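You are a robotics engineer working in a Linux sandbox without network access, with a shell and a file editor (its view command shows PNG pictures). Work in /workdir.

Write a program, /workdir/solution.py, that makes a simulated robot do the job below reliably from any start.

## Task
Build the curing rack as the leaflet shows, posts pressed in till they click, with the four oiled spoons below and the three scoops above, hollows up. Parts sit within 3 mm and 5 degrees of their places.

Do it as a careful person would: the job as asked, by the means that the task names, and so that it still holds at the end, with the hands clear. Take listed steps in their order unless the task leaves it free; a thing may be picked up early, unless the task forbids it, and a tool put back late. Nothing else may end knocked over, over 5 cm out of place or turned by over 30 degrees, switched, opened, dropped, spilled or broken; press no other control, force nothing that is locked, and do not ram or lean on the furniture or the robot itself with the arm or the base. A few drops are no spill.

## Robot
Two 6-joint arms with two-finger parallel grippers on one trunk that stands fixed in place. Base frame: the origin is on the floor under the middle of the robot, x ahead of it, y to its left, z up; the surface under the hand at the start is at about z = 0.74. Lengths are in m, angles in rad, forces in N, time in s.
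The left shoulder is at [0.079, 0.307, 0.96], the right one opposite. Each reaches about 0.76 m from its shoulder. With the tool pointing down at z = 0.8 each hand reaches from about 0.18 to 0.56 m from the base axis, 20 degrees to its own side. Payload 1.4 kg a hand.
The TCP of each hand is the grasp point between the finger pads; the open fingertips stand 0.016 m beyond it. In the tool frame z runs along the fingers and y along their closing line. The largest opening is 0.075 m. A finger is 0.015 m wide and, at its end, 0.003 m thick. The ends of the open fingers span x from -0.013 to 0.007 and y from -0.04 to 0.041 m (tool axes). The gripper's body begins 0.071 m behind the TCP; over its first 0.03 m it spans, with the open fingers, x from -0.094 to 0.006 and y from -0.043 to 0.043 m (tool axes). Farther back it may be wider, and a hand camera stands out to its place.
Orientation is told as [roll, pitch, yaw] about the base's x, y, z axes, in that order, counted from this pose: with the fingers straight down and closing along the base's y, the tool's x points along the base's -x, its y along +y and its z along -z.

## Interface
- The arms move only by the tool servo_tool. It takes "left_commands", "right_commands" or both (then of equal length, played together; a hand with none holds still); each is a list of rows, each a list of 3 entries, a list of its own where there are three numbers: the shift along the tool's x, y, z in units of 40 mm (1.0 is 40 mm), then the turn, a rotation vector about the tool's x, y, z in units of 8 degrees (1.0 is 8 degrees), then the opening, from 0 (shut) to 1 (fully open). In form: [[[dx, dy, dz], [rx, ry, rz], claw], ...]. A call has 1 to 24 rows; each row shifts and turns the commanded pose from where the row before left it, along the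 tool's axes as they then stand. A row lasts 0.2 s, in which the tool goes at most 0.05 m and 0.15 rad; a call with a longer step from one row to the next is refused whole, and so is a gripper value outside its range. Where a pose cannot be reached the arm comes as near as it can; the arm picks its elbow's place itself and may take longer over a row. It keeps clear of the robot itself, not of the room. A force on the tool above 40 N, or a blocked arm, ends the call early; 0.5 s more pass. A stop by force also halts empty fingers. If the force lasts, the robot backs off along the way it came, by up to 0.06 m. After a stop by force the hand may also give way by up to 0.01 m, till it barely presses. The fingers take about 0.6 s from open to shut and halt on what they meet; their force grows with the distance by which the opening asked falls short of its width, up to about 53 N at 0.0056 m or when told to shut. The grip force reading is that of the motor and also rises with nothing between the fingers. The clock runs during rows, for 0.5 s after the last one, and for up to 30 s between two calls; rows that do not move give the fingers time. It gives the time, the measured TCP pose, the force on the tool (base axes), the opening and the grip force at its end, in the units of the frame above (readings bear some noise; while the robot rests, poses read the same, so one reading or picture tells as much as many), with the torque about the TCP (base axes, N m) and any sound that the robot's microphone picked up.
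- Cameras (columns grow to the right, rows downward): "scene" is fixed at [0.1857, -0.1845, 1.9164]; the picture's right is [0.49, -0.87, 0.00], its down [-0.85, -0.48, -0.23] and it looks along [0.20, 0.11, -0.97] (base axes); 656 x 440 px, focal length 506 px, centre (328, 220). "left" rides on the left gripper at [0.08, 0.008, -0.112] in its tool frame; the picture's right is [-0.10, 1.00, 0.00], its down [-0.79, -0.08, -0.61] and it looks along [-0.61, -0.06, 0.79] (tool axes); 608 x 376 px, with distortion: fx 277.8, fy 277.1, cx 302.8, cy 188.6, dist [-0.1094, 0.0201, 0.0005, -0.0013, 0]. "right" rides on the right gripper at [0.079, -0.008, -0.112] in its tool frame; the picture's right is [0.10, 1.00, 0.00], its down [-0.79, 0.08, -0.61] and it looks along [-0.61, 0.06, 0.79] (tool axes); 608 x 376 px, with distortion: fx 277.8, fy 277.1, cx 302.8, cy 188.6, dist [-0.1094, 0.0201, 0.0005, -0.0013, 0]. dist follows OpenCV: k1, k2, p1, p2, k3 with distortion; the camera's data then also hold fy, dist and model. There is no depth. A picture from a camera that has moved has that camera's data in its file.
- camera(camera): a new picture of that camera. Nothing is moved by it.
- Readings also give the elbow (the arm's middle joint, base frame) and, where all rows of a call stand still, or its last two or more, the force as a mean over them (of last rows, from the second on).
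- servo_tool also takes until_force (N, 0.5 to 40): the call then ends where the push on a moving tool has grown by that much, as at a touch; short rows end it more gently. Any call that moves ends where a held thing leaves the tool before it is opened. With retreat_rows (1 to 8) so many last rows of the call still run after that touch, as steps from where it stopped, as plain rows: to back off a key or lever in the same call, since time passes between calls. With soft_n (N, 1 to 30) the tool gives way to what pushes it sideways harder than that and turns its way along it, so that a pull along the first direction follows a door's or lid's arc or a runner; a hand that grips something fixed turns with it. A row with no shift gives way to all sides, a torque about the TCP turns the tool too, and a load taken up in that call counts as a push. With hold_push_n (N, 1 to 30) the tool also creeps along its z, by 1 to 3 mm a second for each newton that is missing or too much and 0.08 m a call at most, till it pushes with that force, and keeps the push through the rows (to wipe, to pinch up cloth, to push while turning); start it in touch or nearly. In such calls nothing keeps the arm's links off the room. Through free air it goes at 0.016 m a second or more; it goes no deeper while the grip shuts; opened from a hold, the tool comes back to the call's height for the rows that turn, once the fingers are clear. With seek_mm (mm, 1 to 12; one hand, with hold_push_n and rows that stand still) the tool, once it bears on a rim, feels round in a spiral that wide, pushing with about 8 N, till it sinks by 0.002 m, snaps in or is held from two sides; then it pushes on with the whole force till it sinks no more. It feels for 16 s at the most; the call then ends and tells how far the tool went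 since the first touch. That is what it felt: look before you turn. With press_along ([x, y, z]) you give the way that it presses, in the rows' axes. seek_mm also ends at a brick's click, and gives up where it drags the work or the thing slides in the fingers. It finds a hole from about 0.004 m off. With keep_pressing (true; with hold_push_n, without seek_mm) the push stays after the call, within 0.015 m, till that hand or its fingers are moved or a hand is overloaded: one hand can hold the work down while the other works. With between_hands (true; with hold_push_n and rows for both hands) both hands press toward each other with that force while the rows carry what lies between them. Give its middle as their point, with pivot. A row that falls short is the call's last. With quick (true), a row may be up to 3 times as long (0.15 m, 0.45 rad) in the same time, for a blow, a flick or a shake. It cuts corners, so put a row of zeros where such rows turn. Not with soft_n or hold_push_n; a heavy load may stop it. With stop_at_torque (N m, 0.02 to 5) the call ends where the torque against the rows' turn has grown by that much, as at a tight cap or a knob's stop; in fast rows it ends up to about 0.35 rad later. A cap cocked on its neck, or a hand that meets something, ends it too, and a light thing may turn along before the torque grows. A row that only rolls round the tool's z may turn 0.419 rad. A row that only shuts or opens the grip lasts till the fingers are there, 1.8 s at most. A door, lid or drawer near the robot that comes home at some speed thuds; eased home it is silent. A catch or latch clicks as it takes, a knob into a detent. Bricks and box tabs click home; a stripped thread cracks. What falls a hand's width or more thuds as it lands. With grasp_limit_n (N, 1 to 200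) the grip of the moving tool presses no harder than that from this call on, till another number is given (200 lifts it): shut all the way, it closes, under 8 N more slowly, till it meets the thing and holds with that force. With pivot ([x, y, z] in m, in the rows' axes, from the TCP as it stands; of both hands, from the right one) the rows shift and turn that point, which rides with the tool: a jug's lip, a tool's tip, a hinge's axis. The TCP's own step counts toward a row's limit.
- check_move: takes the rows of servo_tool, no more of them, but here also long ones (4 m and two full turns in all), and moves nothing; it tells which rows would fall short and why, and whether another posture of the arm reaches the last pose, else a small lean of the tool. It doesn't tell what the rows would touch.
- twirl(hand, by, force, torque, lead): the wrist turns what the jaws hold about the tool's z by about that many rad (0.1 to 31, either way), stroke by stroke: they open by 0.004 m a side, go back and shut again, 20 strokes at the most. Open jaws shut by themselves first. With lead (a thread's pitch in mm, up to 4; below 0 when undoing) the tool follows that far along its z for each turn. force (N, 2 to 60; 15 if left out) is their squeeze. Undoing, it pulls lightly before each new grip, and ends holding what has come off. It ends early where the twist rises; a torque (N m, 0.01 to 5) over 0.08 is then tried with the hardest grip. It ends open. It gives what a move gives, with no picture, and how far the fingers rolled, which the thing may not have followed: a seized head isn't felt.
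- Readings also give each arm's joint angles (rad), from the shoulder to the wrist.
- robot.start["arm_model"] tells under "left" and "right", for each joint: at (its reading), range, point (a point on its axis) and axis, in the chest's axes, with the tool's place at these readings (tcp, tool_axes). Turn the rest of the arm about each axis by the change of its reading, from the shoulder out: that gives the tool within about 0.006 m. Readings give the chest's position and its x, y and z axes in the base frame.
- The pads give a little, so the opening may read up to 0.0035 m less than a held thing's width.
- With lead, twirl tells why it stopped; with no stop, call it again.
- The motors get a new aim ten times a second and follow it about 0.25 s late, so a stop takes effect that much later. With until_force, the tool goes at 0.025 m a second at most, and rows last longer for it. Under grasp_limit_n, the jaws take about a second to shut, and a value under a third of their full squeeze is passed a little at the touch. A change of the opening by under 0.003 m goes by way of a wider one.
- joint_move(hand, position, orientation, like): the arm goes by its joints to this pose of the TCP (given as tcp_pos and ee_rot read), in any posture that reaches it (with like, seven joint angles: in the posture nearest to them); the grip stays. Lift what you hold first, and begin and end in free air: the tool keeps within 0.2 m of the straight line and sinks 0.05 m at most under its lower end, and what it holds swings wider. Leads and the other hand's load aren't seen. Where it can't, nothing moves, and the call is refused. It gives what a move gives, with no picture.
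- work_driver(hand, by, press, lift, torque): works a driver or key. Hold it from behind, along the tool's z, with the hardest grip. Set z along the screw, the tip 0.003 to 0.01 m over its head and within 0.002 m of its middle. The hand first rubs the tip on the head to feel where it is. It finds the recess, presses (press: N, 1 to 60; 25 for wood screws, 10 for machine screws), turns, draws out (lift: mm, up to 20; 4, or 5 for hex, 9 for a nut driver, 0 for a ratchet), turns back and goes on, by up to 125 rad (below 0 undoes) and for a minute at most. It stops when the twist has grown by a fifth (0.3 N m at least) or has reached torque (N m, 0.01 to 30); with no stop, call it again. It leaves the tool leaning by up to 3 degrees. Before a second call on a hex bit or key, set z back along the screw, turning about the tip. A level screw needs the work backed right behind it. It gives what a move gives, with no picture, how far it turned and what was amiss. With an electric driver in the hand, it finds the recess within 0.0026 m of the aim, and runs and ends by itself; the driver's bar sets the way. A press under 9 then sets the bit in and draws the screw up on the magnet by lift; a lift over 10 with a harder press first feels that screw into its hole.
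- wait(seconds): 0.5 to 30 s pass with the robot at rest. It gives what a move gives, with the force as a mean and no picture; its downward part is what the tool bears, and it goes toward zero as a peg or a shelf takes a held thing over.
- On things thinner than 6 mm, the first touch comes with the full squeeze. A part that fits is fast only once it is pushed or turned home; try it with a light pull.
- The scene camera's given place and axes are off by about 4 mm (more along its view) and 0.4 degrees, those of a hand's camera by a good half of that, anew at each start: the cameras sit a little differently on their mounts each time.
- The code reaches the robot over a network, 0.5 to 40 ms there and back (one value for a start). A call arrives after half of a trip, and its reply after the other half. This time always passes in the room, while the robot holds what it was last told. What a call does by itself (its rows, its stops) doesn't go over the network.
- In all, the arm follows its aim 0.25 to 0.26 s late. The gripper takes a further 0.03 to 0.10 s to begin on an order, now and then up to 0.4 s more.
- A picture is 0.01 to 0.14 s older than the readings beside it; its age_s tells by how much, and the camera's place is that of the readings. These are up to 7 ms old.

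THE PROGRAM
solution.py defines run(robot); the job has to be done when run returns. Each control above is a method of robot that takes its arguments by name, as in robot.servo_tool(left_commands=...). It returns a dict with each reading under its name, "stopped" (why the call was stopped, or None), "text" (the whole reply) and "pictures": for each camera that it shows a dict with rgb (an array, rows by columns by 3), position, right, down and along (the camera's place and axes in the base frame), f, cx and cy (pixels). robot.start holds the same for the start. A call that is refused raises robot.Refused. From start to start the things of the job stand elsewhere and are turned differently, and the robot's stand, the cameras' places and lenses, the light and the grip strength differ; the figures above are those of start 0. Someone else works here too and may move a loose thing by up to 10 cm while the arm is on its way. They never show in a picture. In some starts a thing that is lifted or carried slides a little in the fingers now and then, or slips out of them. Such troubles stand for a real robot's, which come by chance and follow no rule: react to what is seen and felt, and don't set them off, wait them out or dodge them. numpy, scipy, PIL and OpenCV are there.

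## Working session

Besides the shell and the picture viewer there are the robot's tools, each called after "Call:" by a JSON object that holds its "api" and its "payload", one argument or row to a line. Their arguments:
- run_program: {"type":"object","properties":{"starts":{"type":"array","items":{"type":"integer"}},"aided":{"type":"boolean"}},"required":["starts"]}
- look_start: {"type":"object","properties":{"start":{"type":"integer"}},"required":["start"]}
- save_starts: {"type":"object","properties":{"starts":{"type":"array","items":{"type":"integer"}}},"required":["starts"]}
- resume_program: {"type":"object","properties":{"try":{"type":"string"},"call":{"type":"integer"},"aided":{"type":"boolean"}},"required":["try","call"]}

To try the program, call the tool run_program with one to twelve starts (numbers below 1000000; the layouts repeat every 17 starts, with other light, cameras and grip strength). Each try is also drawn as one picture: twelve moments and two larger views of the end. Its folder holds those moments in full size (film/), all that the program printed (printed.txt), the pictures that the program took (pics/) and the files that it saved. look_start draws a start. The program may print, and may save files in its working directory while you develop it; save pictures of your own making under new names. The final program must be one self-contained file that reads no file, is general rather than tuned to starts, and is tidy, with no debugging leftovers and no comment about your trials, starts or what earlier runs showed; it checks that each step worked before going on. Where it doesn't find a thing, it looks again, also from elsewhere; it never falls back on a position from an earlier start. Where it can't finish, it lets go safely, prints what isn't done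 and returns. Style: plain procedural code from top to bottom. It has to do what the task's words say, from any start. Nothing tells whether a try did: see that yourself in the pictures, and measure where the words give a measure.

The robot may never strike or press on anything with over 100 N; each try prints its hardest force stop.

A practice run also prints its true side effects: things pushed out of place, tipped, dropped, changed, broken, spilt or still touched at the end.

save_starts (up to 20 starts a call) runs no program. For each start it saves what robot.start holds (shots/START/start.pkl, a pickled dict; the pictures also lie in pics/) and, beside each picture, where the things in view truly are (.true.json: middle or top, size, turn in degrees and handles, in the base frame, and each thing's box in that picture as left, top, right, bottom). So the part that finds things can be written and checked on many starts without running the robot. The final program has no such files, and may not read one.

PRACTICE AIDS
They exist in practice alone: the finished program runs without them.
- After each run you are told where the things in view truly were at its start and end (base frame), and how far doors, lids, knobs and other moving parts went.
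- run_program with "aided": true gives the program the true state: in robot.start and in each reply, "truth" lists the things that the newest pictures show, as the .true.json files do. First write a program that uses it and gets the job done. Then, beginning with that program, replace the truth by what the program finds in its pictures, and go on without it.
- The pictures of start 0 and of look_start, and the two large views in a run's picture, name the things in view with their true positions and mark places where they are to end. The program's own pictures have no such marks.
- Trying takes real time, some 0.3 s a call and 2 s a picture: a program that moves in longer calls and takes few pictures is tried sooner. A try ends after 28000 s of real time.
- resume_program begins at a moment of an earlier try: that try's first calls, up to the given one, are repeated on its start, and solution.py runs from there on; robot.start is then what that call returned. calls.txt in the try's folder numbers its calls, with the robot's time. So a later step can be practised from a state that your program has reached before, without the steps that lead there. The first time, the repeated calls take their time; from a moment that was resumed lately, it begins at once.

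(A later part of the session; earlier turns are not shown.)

```bash
cd /workdir; cat src/55_*
```

```text
# ---------------------------------------------------------------- planning
#
# Arms and what they carry are covered with balls (x, y, z, radius), other things with boxes.

def finger_balls():
    levels = np.array(FINGER)[::-1]
    balls = []
    for z in (14.1, 9, 4, -2, -9, -17, -26, -36, -47, -58):
        front, back, inner, outer = [np.interp(z, levels[:, 0], column) for column in levels[:, 1:].T]
        radius = (outer - inner) / 2
        count = int((back - front - 2 * radius) / max(7, 1.4 * radius)) + 2
        balls += [(x, inner + radius, z, radius) for x in np.linspace(front + radius, back - radius, count)]
    return np.array(balls)


def thing_balls(kind):
    shape = SHAPES[kind]
    cells = np.unique((shape["points"] // 9).astype(int), axis=0, return_index=True)[1]
    return np.c_[shape["points"][cells], np.ones(len(cells))]


FINGER_BALLS = finger_balls()
BODY_BALLS = np.array([(x, y, z, 15) for x in (-82, -57, -31, -6) for y in (-31, -10, 10, 31) for z in (-74, -92)]
                      + [(-44, 0, -115, 35), (-44, 0, -145, 37), (-44, 0, -170, 42), (85, 0, -119, 25),
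                         (60, 0, -128, 16), (35, 0, -132, 16), (10, 0, -132, 16)], float)
FOREARM_BALLS = np.array([(-60, 0, z, 42) for z in (65, 125, 185, 245)], float)
LOAD_BALLS = {kind: thing_balls(kind) for kind in STOCK}
AMPLE = 30.0
REGRIP_COST = 12


def room(state, points, radii, ignore):
    """How far balls keep from things and obstacles, and how far they keep above table and board."""
    flat, radii = points.reshape(-1, 3), np.broadcast_to(radii, points.shape[:-1]).ravel()
    field = state["field"]
    cells = np.clip(((flat - np.r_[MAP_CORNER, 0]) / FIELD_CELL + 0.5).astype(int), 0, np.array(field.shape) - 1)
    gap, floor = field[tuple(cells.T)] - radii, flat[:, 2] - radii
    columns, reach = np.ascontiguousarray(flat.T), radii + AMPLE
    for thing in state["things"]:
        if any(thing is other or thing["parent"] is other for other in ignore):
            continue
        pose, boxes = world_pose(thing), SHAPES[thing["kind"]]["boxes"]
        corners = apply(pose, block(boxes[:, 0].min(0), boxes[:, 1].max(0)))
        near = np.flatnonzero(columns[2] - reach < corners[:, 2].max())
        for axis in (1, 0):
            values = columns[axis, near]
            near = near[(values + reach[near] > corners[:, axis].min()) & (values - reach[near] < corners[:, axis].max())]
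        if thing["kind"] == "board":
            over = depth_in("board", pose, flat[near] * [1, 1, 0] + [0, 0, 9]) < radii[near] + 3
            floor[near] -= BOARD_TOP * over
        elif len(near):
            gap[near] = np.minimum(gap[near], depth_in(thing["kind"], pose, flat[near]) - radii[near])
    return np.minimum(gap, AMPLE).reshape(points.shape[:-1]).min(-1), floor.reshape(points.shape[:-1]).min(-1)


def clearance(state, tool, angles, opening, ignore=(), load=None):
    """The room that an arm has in each of the postures (true angles), with its load if one is given."""
    frames = joint_frames(true_base(tool), angles)
    finger = FINGER_BALLS + [0, opening / 2, 0, 0]
    groups = [(frames[6], np.vstack([finger, finger * [1, -1, 1, 1], BODY_BALLS])), (frames[2], FOREARM_BALLS)]
    if load is not None:
        groups.append((frames[6] @ load["pose"], LOAD_BALLS[load["kind"]]))
    points = np.concatenate([apply(frame, balls[:, :3]) for frame, balls in groups], -2)
    return room(state, points, np.concatenate([balls[:, 3] for _, balls in groups]), (tool,) + tuple(ignore))


def reach_for(tool, poses):
    """True joint angles for tool poses, and their slack; the elbow's counts less as the arm straightens."""
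    angles, slack = joint_angles(true_base(tool), poses)
    readings = angles - tool["errors"][:6]
    inside = np.minimum((readings - JOINT_LOW) * [1, 1, 0.4, 1, 1, 1], JOINT_HIGH - readings).min(-1)
    return angles, np.where(slack < -0.03, slack, inside)


def strain(tool, poses, rise):
    """The cost of standing at tool poses and of rising from there; infinite where out of reach."""
    angles, slack = reach_for(tool, poses)
    slack = np.minimum(slack, reach_for(tool, shift(z=rise) @ poses)[1] + 0.02)
    cost = 60 * np.maximum(0.25 - slack, 0) ** 2 + 4 * (1 + poses[..., 2, 2]) + 0.1 * angles[..., 5] ** 2
    return angles, np.where(slack > 0.05, cost, np.inf)


def rate(state, tool, poses, rise, opening, ignore=(), sunk=0.0):
    """The cost of tool poses with their strain and the room that they leave once the other arm is parked."""
    angles, cost = strain(tool, poses, rise)
    ignore += (state["tools"][OTHER[tool["hand"]]],)
    flat = cost.reshape(-1)
    usable = np.flatnonzero(flat < np.inf)
    for i in range(0, len(usable), 400):
        chunk = usable[i:i + 400]
        gap, floor = clearance(state, tool, angles.reshape(-1, 6)[chunk], opening, ignore)
        flat[chunk] += np.where((gap > 1.2) & (floor > 0.3 - sunk), 0.2 * np.maximum(7 - gap, 0) ** 2, np.inf)
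    return flat.reshape(cost.shape)


def closing_width(kind, pose, nearest):
    """The opening at which the fingers meet a thing, of their length from tool z = nearest on."""
    levels = np.array(FINGER)[::-1]
    x, y, z = apply(inverse(pose), SHAPES[kind]["points"]).T
    front, back, inner = [np.interp(z, levels[:, 0], column) for column in levels[:, 1:4].T]
    between = (x > front) & (x < back) & (z > nearest) & (z < levels[-1, 0])
    return 2 * (abs(y) - inner)[between].max(initial=0)


def grip_table(kind):
    """The ways to hold a kind of thing: tool poses in its axes, with costs, widths and symmetries."""
    tilts, yaws, spins = (-25, -12, 0, 10, 20, 30, 38, 45), (0,), (0, 180)
    if kind == "post":
        tilts, spins = (-10, 0, 10, 20, 30, 40, 50, 65, 80, 95), range(0, 360, 15)
        pinches = [(0, z, None, cost) for z, cost in ((45, 2), (62, 0.5), (76, 0), (88, 0.5))]
    elif kind == "spacer":
        pinches, spins = [(0, 14, 3, 0), (0, 18, 10, 1.5)], range(0, 360, 15)
    elif kind in COMBS:
        pinches = [(x, 9, 2, (x / 35) ** 2) for x in range(-100, 101, 20)]
    else:
        places, middle = {"spoon": ((-72, -56, -40, -25, -12, -1, 5, 11), 5), "scoop": ((-45, -35, -26, -18, -11), -10)}[kind]
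        pinches = [(x, 6, tip, cost + ((x - middle) / 28) ** 2) for x in places for tip, cost in ((-3, 0), (1.3, 1))]
        yaws, spins = (0, 180), (0,)
    grips = []
    for x, z, tip, cost in pinches:
        for yaw, tilt in zip(*grid(yaws, tilts)):
            depth = 10 if tip is None else (z - tip - 5 * abs(np.sin(tilt * DEG))) / np.cos(tilt * DEG)
            pose = aim(x, 0, z, yaw, tilt) @ shift(-1, 0, depth - FINGER[0][0])
            width = closing_width(kind, pose, 3)
            if closing_width(kind, pose, -60) < width + 1.5:
                grips.append((pose, shift(x, 0, z), cost, max(width, 19 * (kind in ("spoon", "scoop")))))
    poses, centres, costs, widths = map(np.array, zip(*grips))
    return dict(poses=poses, centres=centres, costs=costs, widths=widths, spins=turn(2, np.array(spins) * DEG))


GRIPS = {kind: grip_table(kind) for kind in ("post", "spacer", "spoon", "scoop") + COMBS}
SQUARE = [(0, 0, 8, 0), (0, 0, 5, 2)]
SKEWED = {"comb": [(0, r, 8, 5 + (r / 6) ** 2) for r in (-18, -10, 10, 18)],
          "carved": [(0, r, 8, 4 + (r / 18) ** 2) for r in (-45, -30, -15, 15, 30, 45)]
          + [(y, 0, 8 + abs(y) / 3, 6 + (y / 14) ** 2) for y in (-42, -30, -17, 17, 30, 42)]}


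def pick_choices(state, hand, thing, skewed):
    """For each way to hold a thing: the cost of picking it up, and the best approach to it.

    An approach may be skewed (yaw, roll, room beside the fingers, cost): the fingers turn the thing square.
    """
    kind, pose = thing["kind"], world_pose(thing)
    grips, tool = GRIPS[kind], state["tools"][hand]
    family = "comb" if kind in COMBS else "carved" if SHAPES[kind]["material"] == PALE else None
    best, picks = np.full(len(grips["costs"]), np.inf), [None] * len(grips["costs"])
    for yaw, roll, spare, extra in SQUARE + skewed * SKEWED.get(family, []):
        opening = grips["widths"].max() + 2 * spare
        skew = grips["centres"] @ turn(2, yaw * DEG) @ turn(0, roll * DEG) @ inverse(grips["centres"])
        poses = pose @ grips["spins"] @ (skew @ grips["poses"])[:, None]
        poses = shift(z=abs(poses[..., 2, 1]) * opening / 2 * (roll != 0)) @ poses
        costs = rate(state, tool, poses, 60, opening) + (grips["costs"] + extra)[:, None]
        for i in np.flatnonzero(costs.min(1) < best):
            spin = costs[i].argmin()
            best[i] = costs[i, spin]
            picks[i] = dict(hand=hand, thing=thing, grip=inverse(pose) @ poses[i, spin], spin=grips["spins"][spin],
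                            pinch=grips["centres"][i, :3, 3], opening=opening, width=grips["widths"][i],
                            skewed=bool(yaw or roll))
    return best + state["random"].uniform(0, 3 * thing["failures"], len(best)), picks


def put_poses(kind, goal, grips):
    """The tool poses, for each grip and each symmetry, that leave a thing at goal."""
    return goal[..., None, None, :, :] @ GRIPS[kind]["spins"] @ grips[:, None]


def put_costs(state, hand, thing, goal, grips, sunk=0.0):
    """For each grip and symmetry the cost of putting a thing at a goal."""
    kind, tool = thing["kind"], state["tools"][hand]
    poses = put_poses(kind, goal_pose(goal), grips)
    costs = rate(state, tool, poses, goal["entry"] + 15, GRIPS[kind]["widths"].max() + 7, (thing,), sunk)
    if goal.get("press"):
        frames = joint_frames(true_base(tool), reach_for(tool, poses)[0])
        for joint in (3, 4):
            arm = goal_pose(goal)[:3, 3] - frames[joint][..., :3, 3]
            costs = costs + (np.cross(frames[joint][..., :3, JOINT_AXES[joint]], arm)[..., 2] / 50) ** 2
    return costs


def goal_pose(goal):
    return goal["pose"] if goal["parent"] is None else world_pose(goal["parent"]) @ goal["pose"]


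def table_spots(state, thing):
    """Goals on the table at which a thing has room around it."""
    kind = thing["kind"]
    turns = {"spacer": [0], "post": [0], "spoon": range(0, 360, 30), "scoop": range(0, 360, 30)}.get(kind, range(0, 180, 15))
    x, y, yaw = grid(np.arange(230, 560, 25), np.arange(-400, 401, 30), turns)
    poses = shift(x, y) @ turn(2, yaw * DEG)
    points = apply(poses, block(SHAPES[kind]["low"], SHAPES[kind]["high"]))
    cells = np.clip(((points[..., :2] - MAP_CORNER) / FIELD_CELL[0]).astype(int), 0, np.array(state["table"].shape) - 1)
    poses = poses[(state["table"][cells[..., 0], cells[..., 1]] > 15).all(1)]
    for stride in (8, 1):
        balls = LOAD_BALLS[kind][::stride]
        gap, floor = room(state, apply(poses, balls[:, :3]), 14.0, (thing,) + tuple(state["tools"].values()))
        poses = poses[(gap > 0) & (floor > balls[:, 2].min() - 14.5)]
    return [dict(kind=kind, parent=None, pose=pose, entry=0, threaded=False) for pose in poses]


def free_spots(state, thing, goal):
    """Goals at which a thing can be left for a while: a post in a hole, a comb also between the posts."""
    kind, board = thing["kind"], state["board"]
    if kind == "post":
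        spots = [dict(goal, pose=shift(u, v, POST_SEAT), press=False) for u, v in POST_SPOTS]
        return [spot for spot in spots if occupant(state, spot, 15) is None]
    spots = table_spots(state, thing)
    if kind in COMBS and not any(t["parent"] is board for t in things_of(state, "spoon")):
        spots += [dict(goal, pose=shift(u, 0, BOARD_TOP), entry=25, threaded=False) for u in (-50, 0, 50)]
    return spots


def occupant(state, goal, within):
    """The thing of a goal's kind that stands about there, if any."""
    for thing in things_of(state, goal["kind"]):
        if length(world_pose(thing)[:3, 3] - goal_pose(goal)[:3, 3]) < within and not in_hand(thing):
            return thing
    return None


def plan_stopover(state, thing, goal, ways):
    """The best place to put a thing down so that a new grip reaches its goal.

    Ways are (hand, grips, their costs) for the first leg. Gives (cost, way, grip's index, spot).
    """
    kind, grips = thing["kind"], GRIPS[thing["kind"]]
    last = {hand: put_costs(state, hand, thing, goal, grips["poses"]).min(1) + grips["costs"] for hand in SIDE}
    spots = free_spots(state, thing, goal)
    spots = [spots[i] for i in state["random"].permutation(len(spots))[:500]]

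    def shortlist(grip_poses, costs, count):
        chosen = np.argsort(costs)[:count]
        chosen = chosen[costs[chosen] < np.inf]
        return grip_poses[chosen], costs[chosen], chosen

    def rough(hand, grip_poses, costs):
        grip_poses, costs, _ = shortlist(grip_poses, costs, 60 // len(grips["spins"]) + 2)
        poses = put_poses(kind, np.array([goal_pose(spot) for spot in spots]), grip_poses)
        return (strain(state["tools"][hand], poses, 40)[1] + costs[:, None]).min((1, 2), initial=np.inf)

    def fine(hand, spot, grip_poses, costs, sunk):
        grip_poses, costs, chosen = shortlist(grip_poses, costs, 60)
        if not len(chosen):
            return np.inf, None
        costs = costs + put_costs(state, hand, thing, spot, grip_poses, sunk).min(1)
        return costs.min(), chosen[costs.argmin()]

    if not spots:
        return np.inf, None, None, None
    if spots[0]["entry"] == 0:
        tips = apply(grips["poses"], FINGER_BALLS[:3, :3])[..., 2].min(1)
        last = {hand: np.where(tips > 1, costs, np.inf) for hand, costs in last.items()}
        ways = [(hand, poses, np.where((len(poses) == 1) | (apply(poses, FINGER_BALLS[:3, :3])[..., 2].min(1) > 1),
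                                       costs, np.inf)) for hand, poses, costs in ways]
    guess = np.min([rough(*way) for way in ways], 0) + np.min([rough(h, grips["poses"], last[h]) for h in SIDE], 0)
    best = (np.inf, None, None, None)
    for count, i in enumerate(np.argsort(guess)[:40]):
        if guess[i] >= best[0] or count > 10 and best[0] < np.inf:
            break
        onward = min(fine(hand, dict(spots[i], entry=50), grips["poses"], last[hand], 0)[0] for hand in SIDE)
        for way in ways * int(onward < best[0]):
            cost, index = fine(way[0], spots[i], way[1], way[2], 4 * (len(way[1]) == 1))
            if cost + onward < best[0]:
                best = (cost + onward, way, index, spots[i])
    return best


def plan_fetch(state, things, goals):
    """Chooses a thing for the first goal, with an eye on the later ones, and how to pick it up."""
    kind, grips = goals[0]["kind"], GRIPS[goals[0]["kind"]]
    puts = [{hand: put_costs(state, hand, things[0], goal, grips["poses"]).min(1) for hand in SIDE} for goal in goals]
    choices, direct = [], np.zeros((len(goals), len(things)))
    for j, thing in enumerate(things):
        for skewed in (False, True):
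            picks = {hand: pick_choices(state, hand, thing, skewed) for hand in SIDE}
            easiest = min(picks[hand][0].min() for hand in SIDE)
            if easiest < 8:
                break
        choices.append(picks)
        direct[:, j] = [min(min((picks[hand][0] + put[hand]).min() for hand in SIDE), easiest + 25, 1e3) for put in puts]
    rows, columns = linear_sum_assignment(direct)
    for j in sorted(range(len(things)), key=lambda j: (j not in columns[rows == 0], direct[0, j])):
        picks = choices[j]
        cost, hand = min(((picks[hand][0] + puts[0][hand]).min(), hand) for hand in SIDE)
        choice = picks[hand][1][(picks[hand][0] + puts[0][hand]).argmin()]
        if cost > REGRIP_COST + 4 and direct[0, j] < 1e3:
            detour, way, index, _ = plan_stopover(state, things[j], goals[0],
                                                  [(hand, grips["poses"], picks[hand][0]) for hand in SIDE])
            if detour + REGRIP_COST < cost:
                return dict(picks[way[0]][1][index], cost=detour, direct=False)
        if cost < np.inf:
            return dict(choice, cost=cost, direct=True)
    return None


def job_steps(board):
    """The leaflet's steps as lists of goals. Entry is the height over its place at which a part engages."""
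    def goals(kind, poses, entry):
        return [dict(kind=kind, parent=board, pose=pose, entry=entry, press=kind == "post",
                     threaded=kind not in ("spoon", "scoop"))
                for pose in poses]

    post_top, lengthwise = POST_SEAT + POST_LENGTH, turn(2, 90 * DEG)
    spots = sorted(POST_SPOTS, key=lambda spot: spot[0])
    return [goals("post", [shift(u, v, POST_SEAT) for u, v in spots], BOARD_TOP - POST_SEAT),
            goals("spoon bowl comb", [shift(0, 39, 18)], post_top - 18),
            goals("spoon handle comb", [shift(0, -39, 18)], post_top - 18),
            goals("spoon", [shift(u, -17.5, 32) @ lengthwise for u in SPOON_SPOTS[::-1]], 9),
            goals("spacer", [shift(u, v, 40) for u, v in spots], post_top - 40),
            goals("scoop bowl comb", [shift(0, 39, 66)], post_top - 66),
            goals("scoop handle comb", [shift(0, -39, 66)], post_top - 66),
            goals("scoop", [shift(u, 9.5, 80) @ lengthwise for u in SCOOP_SPOTS[::-1]], 9)]
```

```bash
cd /workdir; cat src/60_* src/70_*
```

```text
# ---------------------------------------------------------------- moving the arms

FRICTION_LAG = np.array([0.07, 0.1, 0.15, 0.32, 0.4, 0.42]) * DEG
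LAG_PER_LOAD = np.array([0, 0.022, 0, 0.35, 0, 0]) * DEG
LEAST_TURN = np.array([0.04, 0.06, 0.06, 0.2, 0.2, 0.2]) * DEG
STIFFNESS = np.array([360, 360, 360, 10, 10, 10]) * 1000.0
SWEEP = np.array([500, 500, 400, 280, 200, 120])
STILL = [[0.0, 0.0, 0.0], [0.0, 0.0, 0.0]]
SAFE_GAP = 14.0
PARK = {hand: aim(260, 340 * side, 280, 10 * side, 10) for hand, side in SIDE.items()}


def call(state, hand, rows, **options):
    """Sends rows to one arm and takes the readings; stops at the first call that is cut short."""
    for i in range(0, len(rows), 24):
        reply = state["robot"].servo_tool(**{hand + "_commands": rows[i:i + 24]}, **options)
        take_readings(state, reply)
        listen(state, reply)
        if reply["stopped"]:
            state["tools"][hand].update(command=read_pose(reply, hand), lead=np.zeros(6))
            break
    return reply


def drive(state, hand, postures, pace, free=True, **options):
    """Moves an arm through postures, at most pace mm a row, leading it against its friction.

    If it sets out from free air, whatever it lags beyond its friction counts as an error of the command.
    """
    tool = state["tools"][hand]
    commanded, _ = joint_angles(tool["base"], tool["command"])
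    lag = FRICTION_LAG + LAG_PER_LOAD * abs(joint_loads(postures[-1]))
    if free:
        tool["lead"] = np.clip(commanded - tool["angles"], -1.4 * lag, 1.4 * lag)
        commanded = tool["angles"] + tool["lead"]
    path = [commanded]
    for posture in postures:
        angles = readings_for(tool, posture)
        change = angles - (path[-1] - tool["lead"])
        tool["lead"] += (lag * np.sign(change) - tool["lead"]) * np.minimum(1, abs(change) / LEAST_TURN) ** 2
        path += list(np.linspace(path[-1], angles + tool["lead"], int(abs(change).max() / 0.02) + 2)[1:])
    path = np.array(path)
    poses = joint_frames(tool["base"], path)[-1]
    turns = Rotation.from_matrix((inverse(poses[:-1]) @ poses[1:])[:, :3, :3]).magnitude()
    effort = np.maximum(length(np.diff(poses[:, :3, 3], axis=0)) / pace, turns / min(0.135, pace / 200))
    effort = np.r_[0, np.cumsum(effort + 1e-9)]
    speeds = np.ones(int(effort[-1]) + 3)
    speeds[[1, -2, 0, -1]] = 0.7, 0.7, 0.3, 0.3
    marks = np.r_[0, np.cumsum(speeds)] / speeds.sum() * effort[-1]
    poses = joint_frames(tool["base"], np.stack([np.interp(marks, effort, joint) for joint in path.T], -1))[-1]
    steps = [twist_of(step) for step in inverse(poses[:-1]) @ poses[1:]]
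    rows = [[list(s[:3] / 40), list(s[3:] / (8 * DEG)), tool["claw"]] for s in steps]
    tool["command"] = poses[-1]
    return call(state, hand, rows + [STILL + [tool["claw"]]], **options)


def set_claw(state, hand, opening, **options):
    tool = state["tools"][hand]
    tool["claw"] = float(np.clip(opening / 75, 0, 1))
    return call(state, hand, [STILL + [tool["claw"]]] * 2, **options)


def straight(tool, start, end):
    """The postures along a straight line between two tool poses, as far as it is within reach."""
    twist = twist_of(inverse(start) @ end)
    count = int(max(length(twist[:3]) / 7, length(twist[3:]) / 0.04)) + 1
    angles, slack = reach_for(tool, np.array([start @ motion(twist * k / count) for k in range(count + 1)]))
    within = np.logical_and.accumulate(slack >= min(slack[0] - 0.002, 0.02))
    return angles[within]


def working_point(tool):
    """The point in the tool's axes whose place matters most: the foot of its load, if it has one."""
    return tool["held"]["pose"][:3, 3] if tool["held"] else np.zeros(3)


def comb_swing(tool, pose, change):
    """How far a small change of a tool pose swings the ends of a comb in the hand about the vertical."""
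    return 122 * abs(pose[2, :3] @ change[3:]) * (tool["held"] is not None and tool["held"]["kind"] in COMBS)


def spare_wrist(tool, angles, lean):
    """A posture with the same working point that needs fewer turns of the wrist, whose joints stick.

    The tool may end up turned by lean (degrees).
    """
    wanted, point = joint_frames(true_base(tool), angles)[-1], working_point(tool)[None]
    for joints in ([3, 4, 5], [3, 4], [3, 5], [4, 5], [3], [4], [5]):
        spared = angles.copy()
        spared[joints] = true_angles(tool)[joints]
        for _ in range(3):
            frames = joint_frames(true_base(tool), spared)
            here = apply(frames[-1], point)[0]
            spared[:3] += np.linalg.solve(levers(frames, here)[:3].T, apply(wanted, point)[0] - here)
        change = twist_of(inverse(wanted) @ frames[-1])
        if length(change / np.repeat([12, lean * DEG], 3)) < 1 and comb_swing(tool, wanted, change) < 0.7:
            return spared
    return angles


def slide(state, hand, pose, pace=15.0, free=True, lean=0.8, **options):
    """Moves the tool along a straight line: from where it stands if that is free air, else from its aim."""
    tool = state["tools"][hand]
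    postures = straight(tool, tool["pose"] if free else tool["aim"], pose)
    if free:
        change = spare_wrist(tool, postures[-1], lean) - postures[-1]
        postures = postures + np.linspace(0, 1, len(postures))[:, None] * change
    tool["aim"] = joint_frames(true_base(tool), postures[-1])[-1]
    reply = drive(state, hand, postures[min(1, len(postures) - 1):], pace, free, **options)
    if reply["stopped"]:
        tool["aim"] = tool["pose"]
    return reply


def miss(tool, pose):
    """How far the working point is from where it would be at a tool pose."""
    return (apply(tool["pose"], working_point(tool)[None]) - apply(pose, working_point(tool)[None]))[0]


def aligned(tool, pose, within, lean):
    """Whether the working point, and both ends of a comb, are as near to their places as asked."""
    change = twist_of(inverse(pose) @ tool["pose"])
    off = max(length(miss(tool, pose) * [1, 1, 0.6]), comb_swing(tool, pose, change))
    return off < within and length(change[3:]) < (lean + 0.5) * DEG


def settle(state, hand, pose, within, lean=0.8):
    """Corrects the tool's place in small moves till it is aligned with a pose."""
    tool = state["tools"][hand]
    for _ in range(4):
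        if aligned(tool, pose, within, lean):
            break
        slide(state, hand, pose, 5, lean=lean)


def swing(start, end):
    return np.linspace(start, end, int(abs(end - start) @ SWEEP / 22) + 2)


def margins(state, tool, postures):
    """The least room that the arm and its load have in each posture."""
    opening = tool["opening"] if tool["held"] else 75 * tool["claw"]
    return np.minimum(*clearance(state, tool, postures, opening, load=tool["held"]))


def ways_out(state, tool, pose):
    """Paths from a tool pose to open space: straight up, then lifting the shoulder."""
    column = straight(tool, pose, shift(z=180) @ pose)
    rooms = margins(state, tool, column)
    fine = np.logical_and.accumulate(rooms >= min(rooms[0] - 3, 6))
    ways = []
    for top in sorted({min(i, fine.sum() - 1) for i in (0, 4, 9, 16, 26)}):
        for lift in (0, 0.15, 0.35, 0.6):
            arc = swing(column[top], column[top] - [0, lift, 0, 0, 0, 0])[1:]
            gaps = margins(state, tool, arc)
            if gaps[-1] >= SAFE_GAP and gaps.min() >= min(rooms[top] - 0.5, SAFE_GAP):
                ways.append(np.vstack([column[:top + 1], arc]))
    return ways


def plan_route(state, tool, pose):
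    """Postures that take the arm and its load to a tool pose with room to spare, or None."""
    def span(*postures):
        return length(np.diff(np.vstack(postures), axis=0) * SWEEP).sum()

    def clear(start, end):
        return margins(state, tool, swing(start, end)).min() >= SAFE_GAP

    outs, ins = ways_out(state, tool, tool["pose"]), [way[::-1] for way in ways_out(state, tool, pose)]
    pairs = sorted(((out, back) for out in outs for back in ins), key=lambda pair: span(*pair))
    for out, back in pairs[:12] + pairs[12::max(1, len(pairs) // 40)]:
        if clear(out[-1], back[0]):
            return np.vstack([out, back])
    for _ in range(150 * bool(pairs)):
        out, back = pairs[state["random"].integers(len(pairs))]
        via = (out[-1] + back[0]) / 2 + state["random"].normal(0, 0.35, 6) - [0, 0.3, 0, 0, 0, 0]
        if reach_for(tool, joint_frames(true_base(tool), via)[-1])[1] > 0.1 and clear(out[-1], via) and clear(via, back[0]):
            return np.vstack([out, via, back])
    return None


def travel(state, hand, pose, opening=None):
    """Takes an arm to a tool pose, after parking the other one. Tells whether it got there."""
    tool = state["tools"][hand]
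    if pose is not PARK[hand] and length(state["tools"][OTHER[hand]]["pose"][:3, 3] - PARK[OTHER[hand]][:3, 3]) > 40:
        travel(state, OTHER[hand], PARK[OTHER[hand]])
    if opening is not None:
        tool["claw"] = min(opening / 75, 1)
    route = plan_route(state, tool, pose)
    if route is None:
        return False
    tight = np.flatnonzero(margins(state, tool, route) >= SAFE_GAP)[-1]
    reply = drive(state, hand, route[1:tight + 1], 28.0 if tool["held"] else 40.0)
    if not reply["stopped"]:
        reply = drive(state, hand, route[tight:], 15.0)
    tool["aim"] = tool["pose"]
    return not reply["stopped"] and length(tool["pose"][:3, 3] - pose[:3, 3]) < 12


def photograph(state, hand):
    reply = state["robot"].camera(camera=hand)
    listen(state, reply)
    return new_view(state, hand, reply["pictures"][hand])


# ---------------------------------------------------------------- keeping track

DRIFT_SIGMA = np.array([0.1, 0.1, 0.05, 0.03 * DEG, 0.03 * DEG, 0.05 * DEG])
NUDGE_SIGMA = np.array([5, 5, 0.05, 0.02 * DEG, 0.02 * DEG, 4 * DEG])
TUMBLE_SIGMA = np.array([4, 4, 3, 6 * DEG, 6 * DEG, 5 * DEG])
GRIP_SIGMA = np.array([0.7, 0.3, 0.8, 0.7 * DEG, 1 * DEG, 1 * DEG])
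SLIP_SIGMA = np.array([5, 0.3, 5, 1.5 * DEG, 9 * DEG, 1.5 * DEG])
SURVEY = {
    "left": [(440, 40, 190, 60, -20), (440, 40, 230, -30, 15), (480, 160, 230, -120, -20),
             (400, 460, 230, -30, 0), (240, 460, 230, -30, -20), (360, 460, 280, 30, 15),
             (440, 400, 280, 60, 15), (400, 340, 280, 120, -20)],
    "right": [(360, 40, 230, -60, -20), (480, -260, 190, 90, -20), (400, -260, 280, 120, -20),
              (280, -380, 280, 30, 15), (280, -320, 230, 0, -10), (480, -320, 280, 0, 15),
              (400, -380, 280, -60, 15), (400, -380, 280, -120, -20)]}
OUTLOOKS = aim(*grid(np.arange(200, 561, 45), np.arange(-560, 561, 70), (130, 190, 250),
                     np.arange(-120, 121, 30), (-20, 0, 20)))


def middle_of(thing):
    shape = SHAPES[thing["kind"]]
    return apply(world_pose(thing), (shape["low"] + shape["high"])[None] / 2)[0]


def allow_for_a_move(state, thing, size=1.0):
    """Loosens a thing in the ways in which it can have moved."""
    if in_hand(thing):
        loosen(state, thing, size * SLIP_SIGMA, thing["parent"]["pose"])
    else:
        flat = thing["parent"] is None and thing["kind"] not in ("spoon", "scoop") and thing["pose"][2, 2] > 0.999
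        loosen(state, thing, size * (NUDGE_SIGMA if flat else TUMBLE_SIGMA), shift(*middle_of(thing)))


def forget(state, thing):
    state["lost"].append(middle_of(thing) * [1, 1, 0])
    remove_thing(state, thing)


def reconsider(state, thing, view):
    """Decides whether a thing has stayed, has moved a little or is gone."""
    stayed, covariance = measure(state, thing, view), state["covariance"].copy()
    allow_for_a_move(state, thing)
    moved = None if thing.get("fast") else measure(state, thing, view)
    supports = [fit["support"] if fit else 0 for fit in (stayed, moved)]
    if supports[1] > max(0.55, supports[0] + 0.13) and moved["shown"] > 60:
        accept(state, moved)
        ground(state, thing)
    else:
        state["covariance"] = covariance
        if supports[0] > 0.45:
            accept(state, stayed)
    like, unlike = presence(state, thing, view)
    if thing is state["board"]:
        if stayed and stayed["shown"] > 200 and max(supports) < 0.4:
            thing["adrift"] = True
    elif unlike > max(15, like) and max(supports) < 0.55 and not in_hand(thing) and not thing.get("fast"):
        forget(state, thing)


def look(state, hand, focus=()):
    """Takes a picture and brings the estimate in line with it.

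    A thing that fits badly, or is in focus, is also tried as having moved.
    """
    tool, view = state["tools"][hand], photograph(state, hand)
    camera = world_pose(tool["camera"])
    shown = []
    for thing, pose in stage(state, view):
        if thing["slot"] is not None and thing["kind"] != "leaflet":
            points = apply(inverse(camera) @ pose, SHAPES[thing["kind"]]["points"])
            size = (in_picture(view, project(view, points), 3) / length(points) * (length(points) < 520)).sum()
            if size > 0.05:
                shown.append((-size, len(shown), thing))
    for finger in tool["fingers"] * (tool["opening"] > 55):
        fit = measure(state, finger, view)
        if fit and fit["support"] > 0.45:
            accept(state, fit)
    doubtful = []
    for _, _, thing in sorted(shown):
        loosen(state, thing, DRIFT_SIGMA * (0.3 if thing.get("fast") else 1))
        if is_among(thing, focus):
            doubtful.append(thing)
            continue
        fit = measure(state, thing, view)
        if fit and fit["support"] > 0.6 and fit["surprise"] < 20:
            accept(state, fit)
        elif fit and fit["shown"] > 60:
            doubtful.append(thing)
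    for thing in sorted(doubtful, key=lambda t: t["parent"] is not None):
        if is_among(thing, state["things"]) and not (thing["parent"] or {}).get("adrift"):
            reconsider(state, thing, view)
    return view


def look_at(state, point, count, distance=260.0, focus=()):
    """Pictures of a point from several sides, by whichever hand sees it best."""
    options = []
    for hand, tool in state["tools"].items():
        eyes = OUTLOOKS @ tool["mount"]
        x, y, z = apply(inverse(eyes), point[None])[:, 0].T
        x, y, sight = x / np.maximum(z, 1), y / np.maximum(z, 1), point - eyes[:, :3, 3]
        costs = (x / 0.5) ** 2 + ((y + 0.25) / 0.2) ** 2 + ((length(sight) - distance) / 70) ** 2
        costs += 8 * (1 + unit(sight)[:, 2]) + 2 * (length(tool["pose"][:3, 3] - PARK[hand][:3, 3]) < 40)
        costs += 0.5 * strain(tool, OUTLOOKS, 0)[1] + length(OUTLOOKS[:, :3, 3] - tool["pose"][:3, 3]) / 300
        costs += state["random"].uniform(0, 1, len(costs))
        best = np.argsort(costs)[:200]
        best = best[costs[best] < np.inf]
        best = best[margins(state, tool, reach_for(tool, OUTLOOKS[best])[0]) >= SAFE_GAP] if len(best) else best
        options += [[costs[i], hand, OUTLOOKS[i], unit(sight[i])] for i in best]
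    views = []
    for _ in range(min(count + 3, len(options))):
        _, hand, pose, sight = min(options, key=lambda option: option[0])
        for option in options:
            option[0] += 8 * np.exp(-(length(option[3] - sight) / 0.4) ** 2) + 2 * (option[1] != hand)
        if travel(state, hand, pose, None if state["tools"][hand]["held"] else 75):
            views.append(look(state, hand, focus))
        if len(views) == count:
            break
    return views


def survey(state):
    """Pictures of the whole table, taken from high above it."""
    views = []
    for hand, places in SURVEY.items():
        tool = state["tools"][hand]
        for pose in [aim(*place) for place in places]:
            if "field" in state:
                if travel(state, hand, pose, None if tool["held"] else 75):
                    views.append(look(state, hand))
            else:
                drive(state, hand, [reach_for(tool, pose)[0]], 45)
                views.append(photograph(state, hand))
        if "field" not in state:
            drive(state, hand, [reach_for(tool, PARK[hand])[0]], 45)
    return views


def identify(state, views):
    """Finds a board that was moved, and the missing things, in some views."""
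    if state["board"].get("adrift") and find_board(state, views, 2):
        state["board"]["adrift"] = False
    for tumbled in (False, True):
        if missing(state) and views:
            find_parts(state, views, tumbled)
    take_readings(state, state["reply"])


def look_for(state, kind):
    """Looks for lost things where they were last, and all over the table if one of a kind stays missing."""
    views = []
    spots = state["lost"] + [middle_of(state["board"])] * bool(state["board"].get("adrift"))
    for i, spot in enumerate(spots):
        if all(length(spot - earlier) > 80 for earlier in spots[:i]):
            views += look_at(state, spot, 3, 330)
    state["lost"] = []
    identify(state, views)
    if state["board"].get("adrift") or kind in missing(state):
        identify(state, views + survey(state))
```

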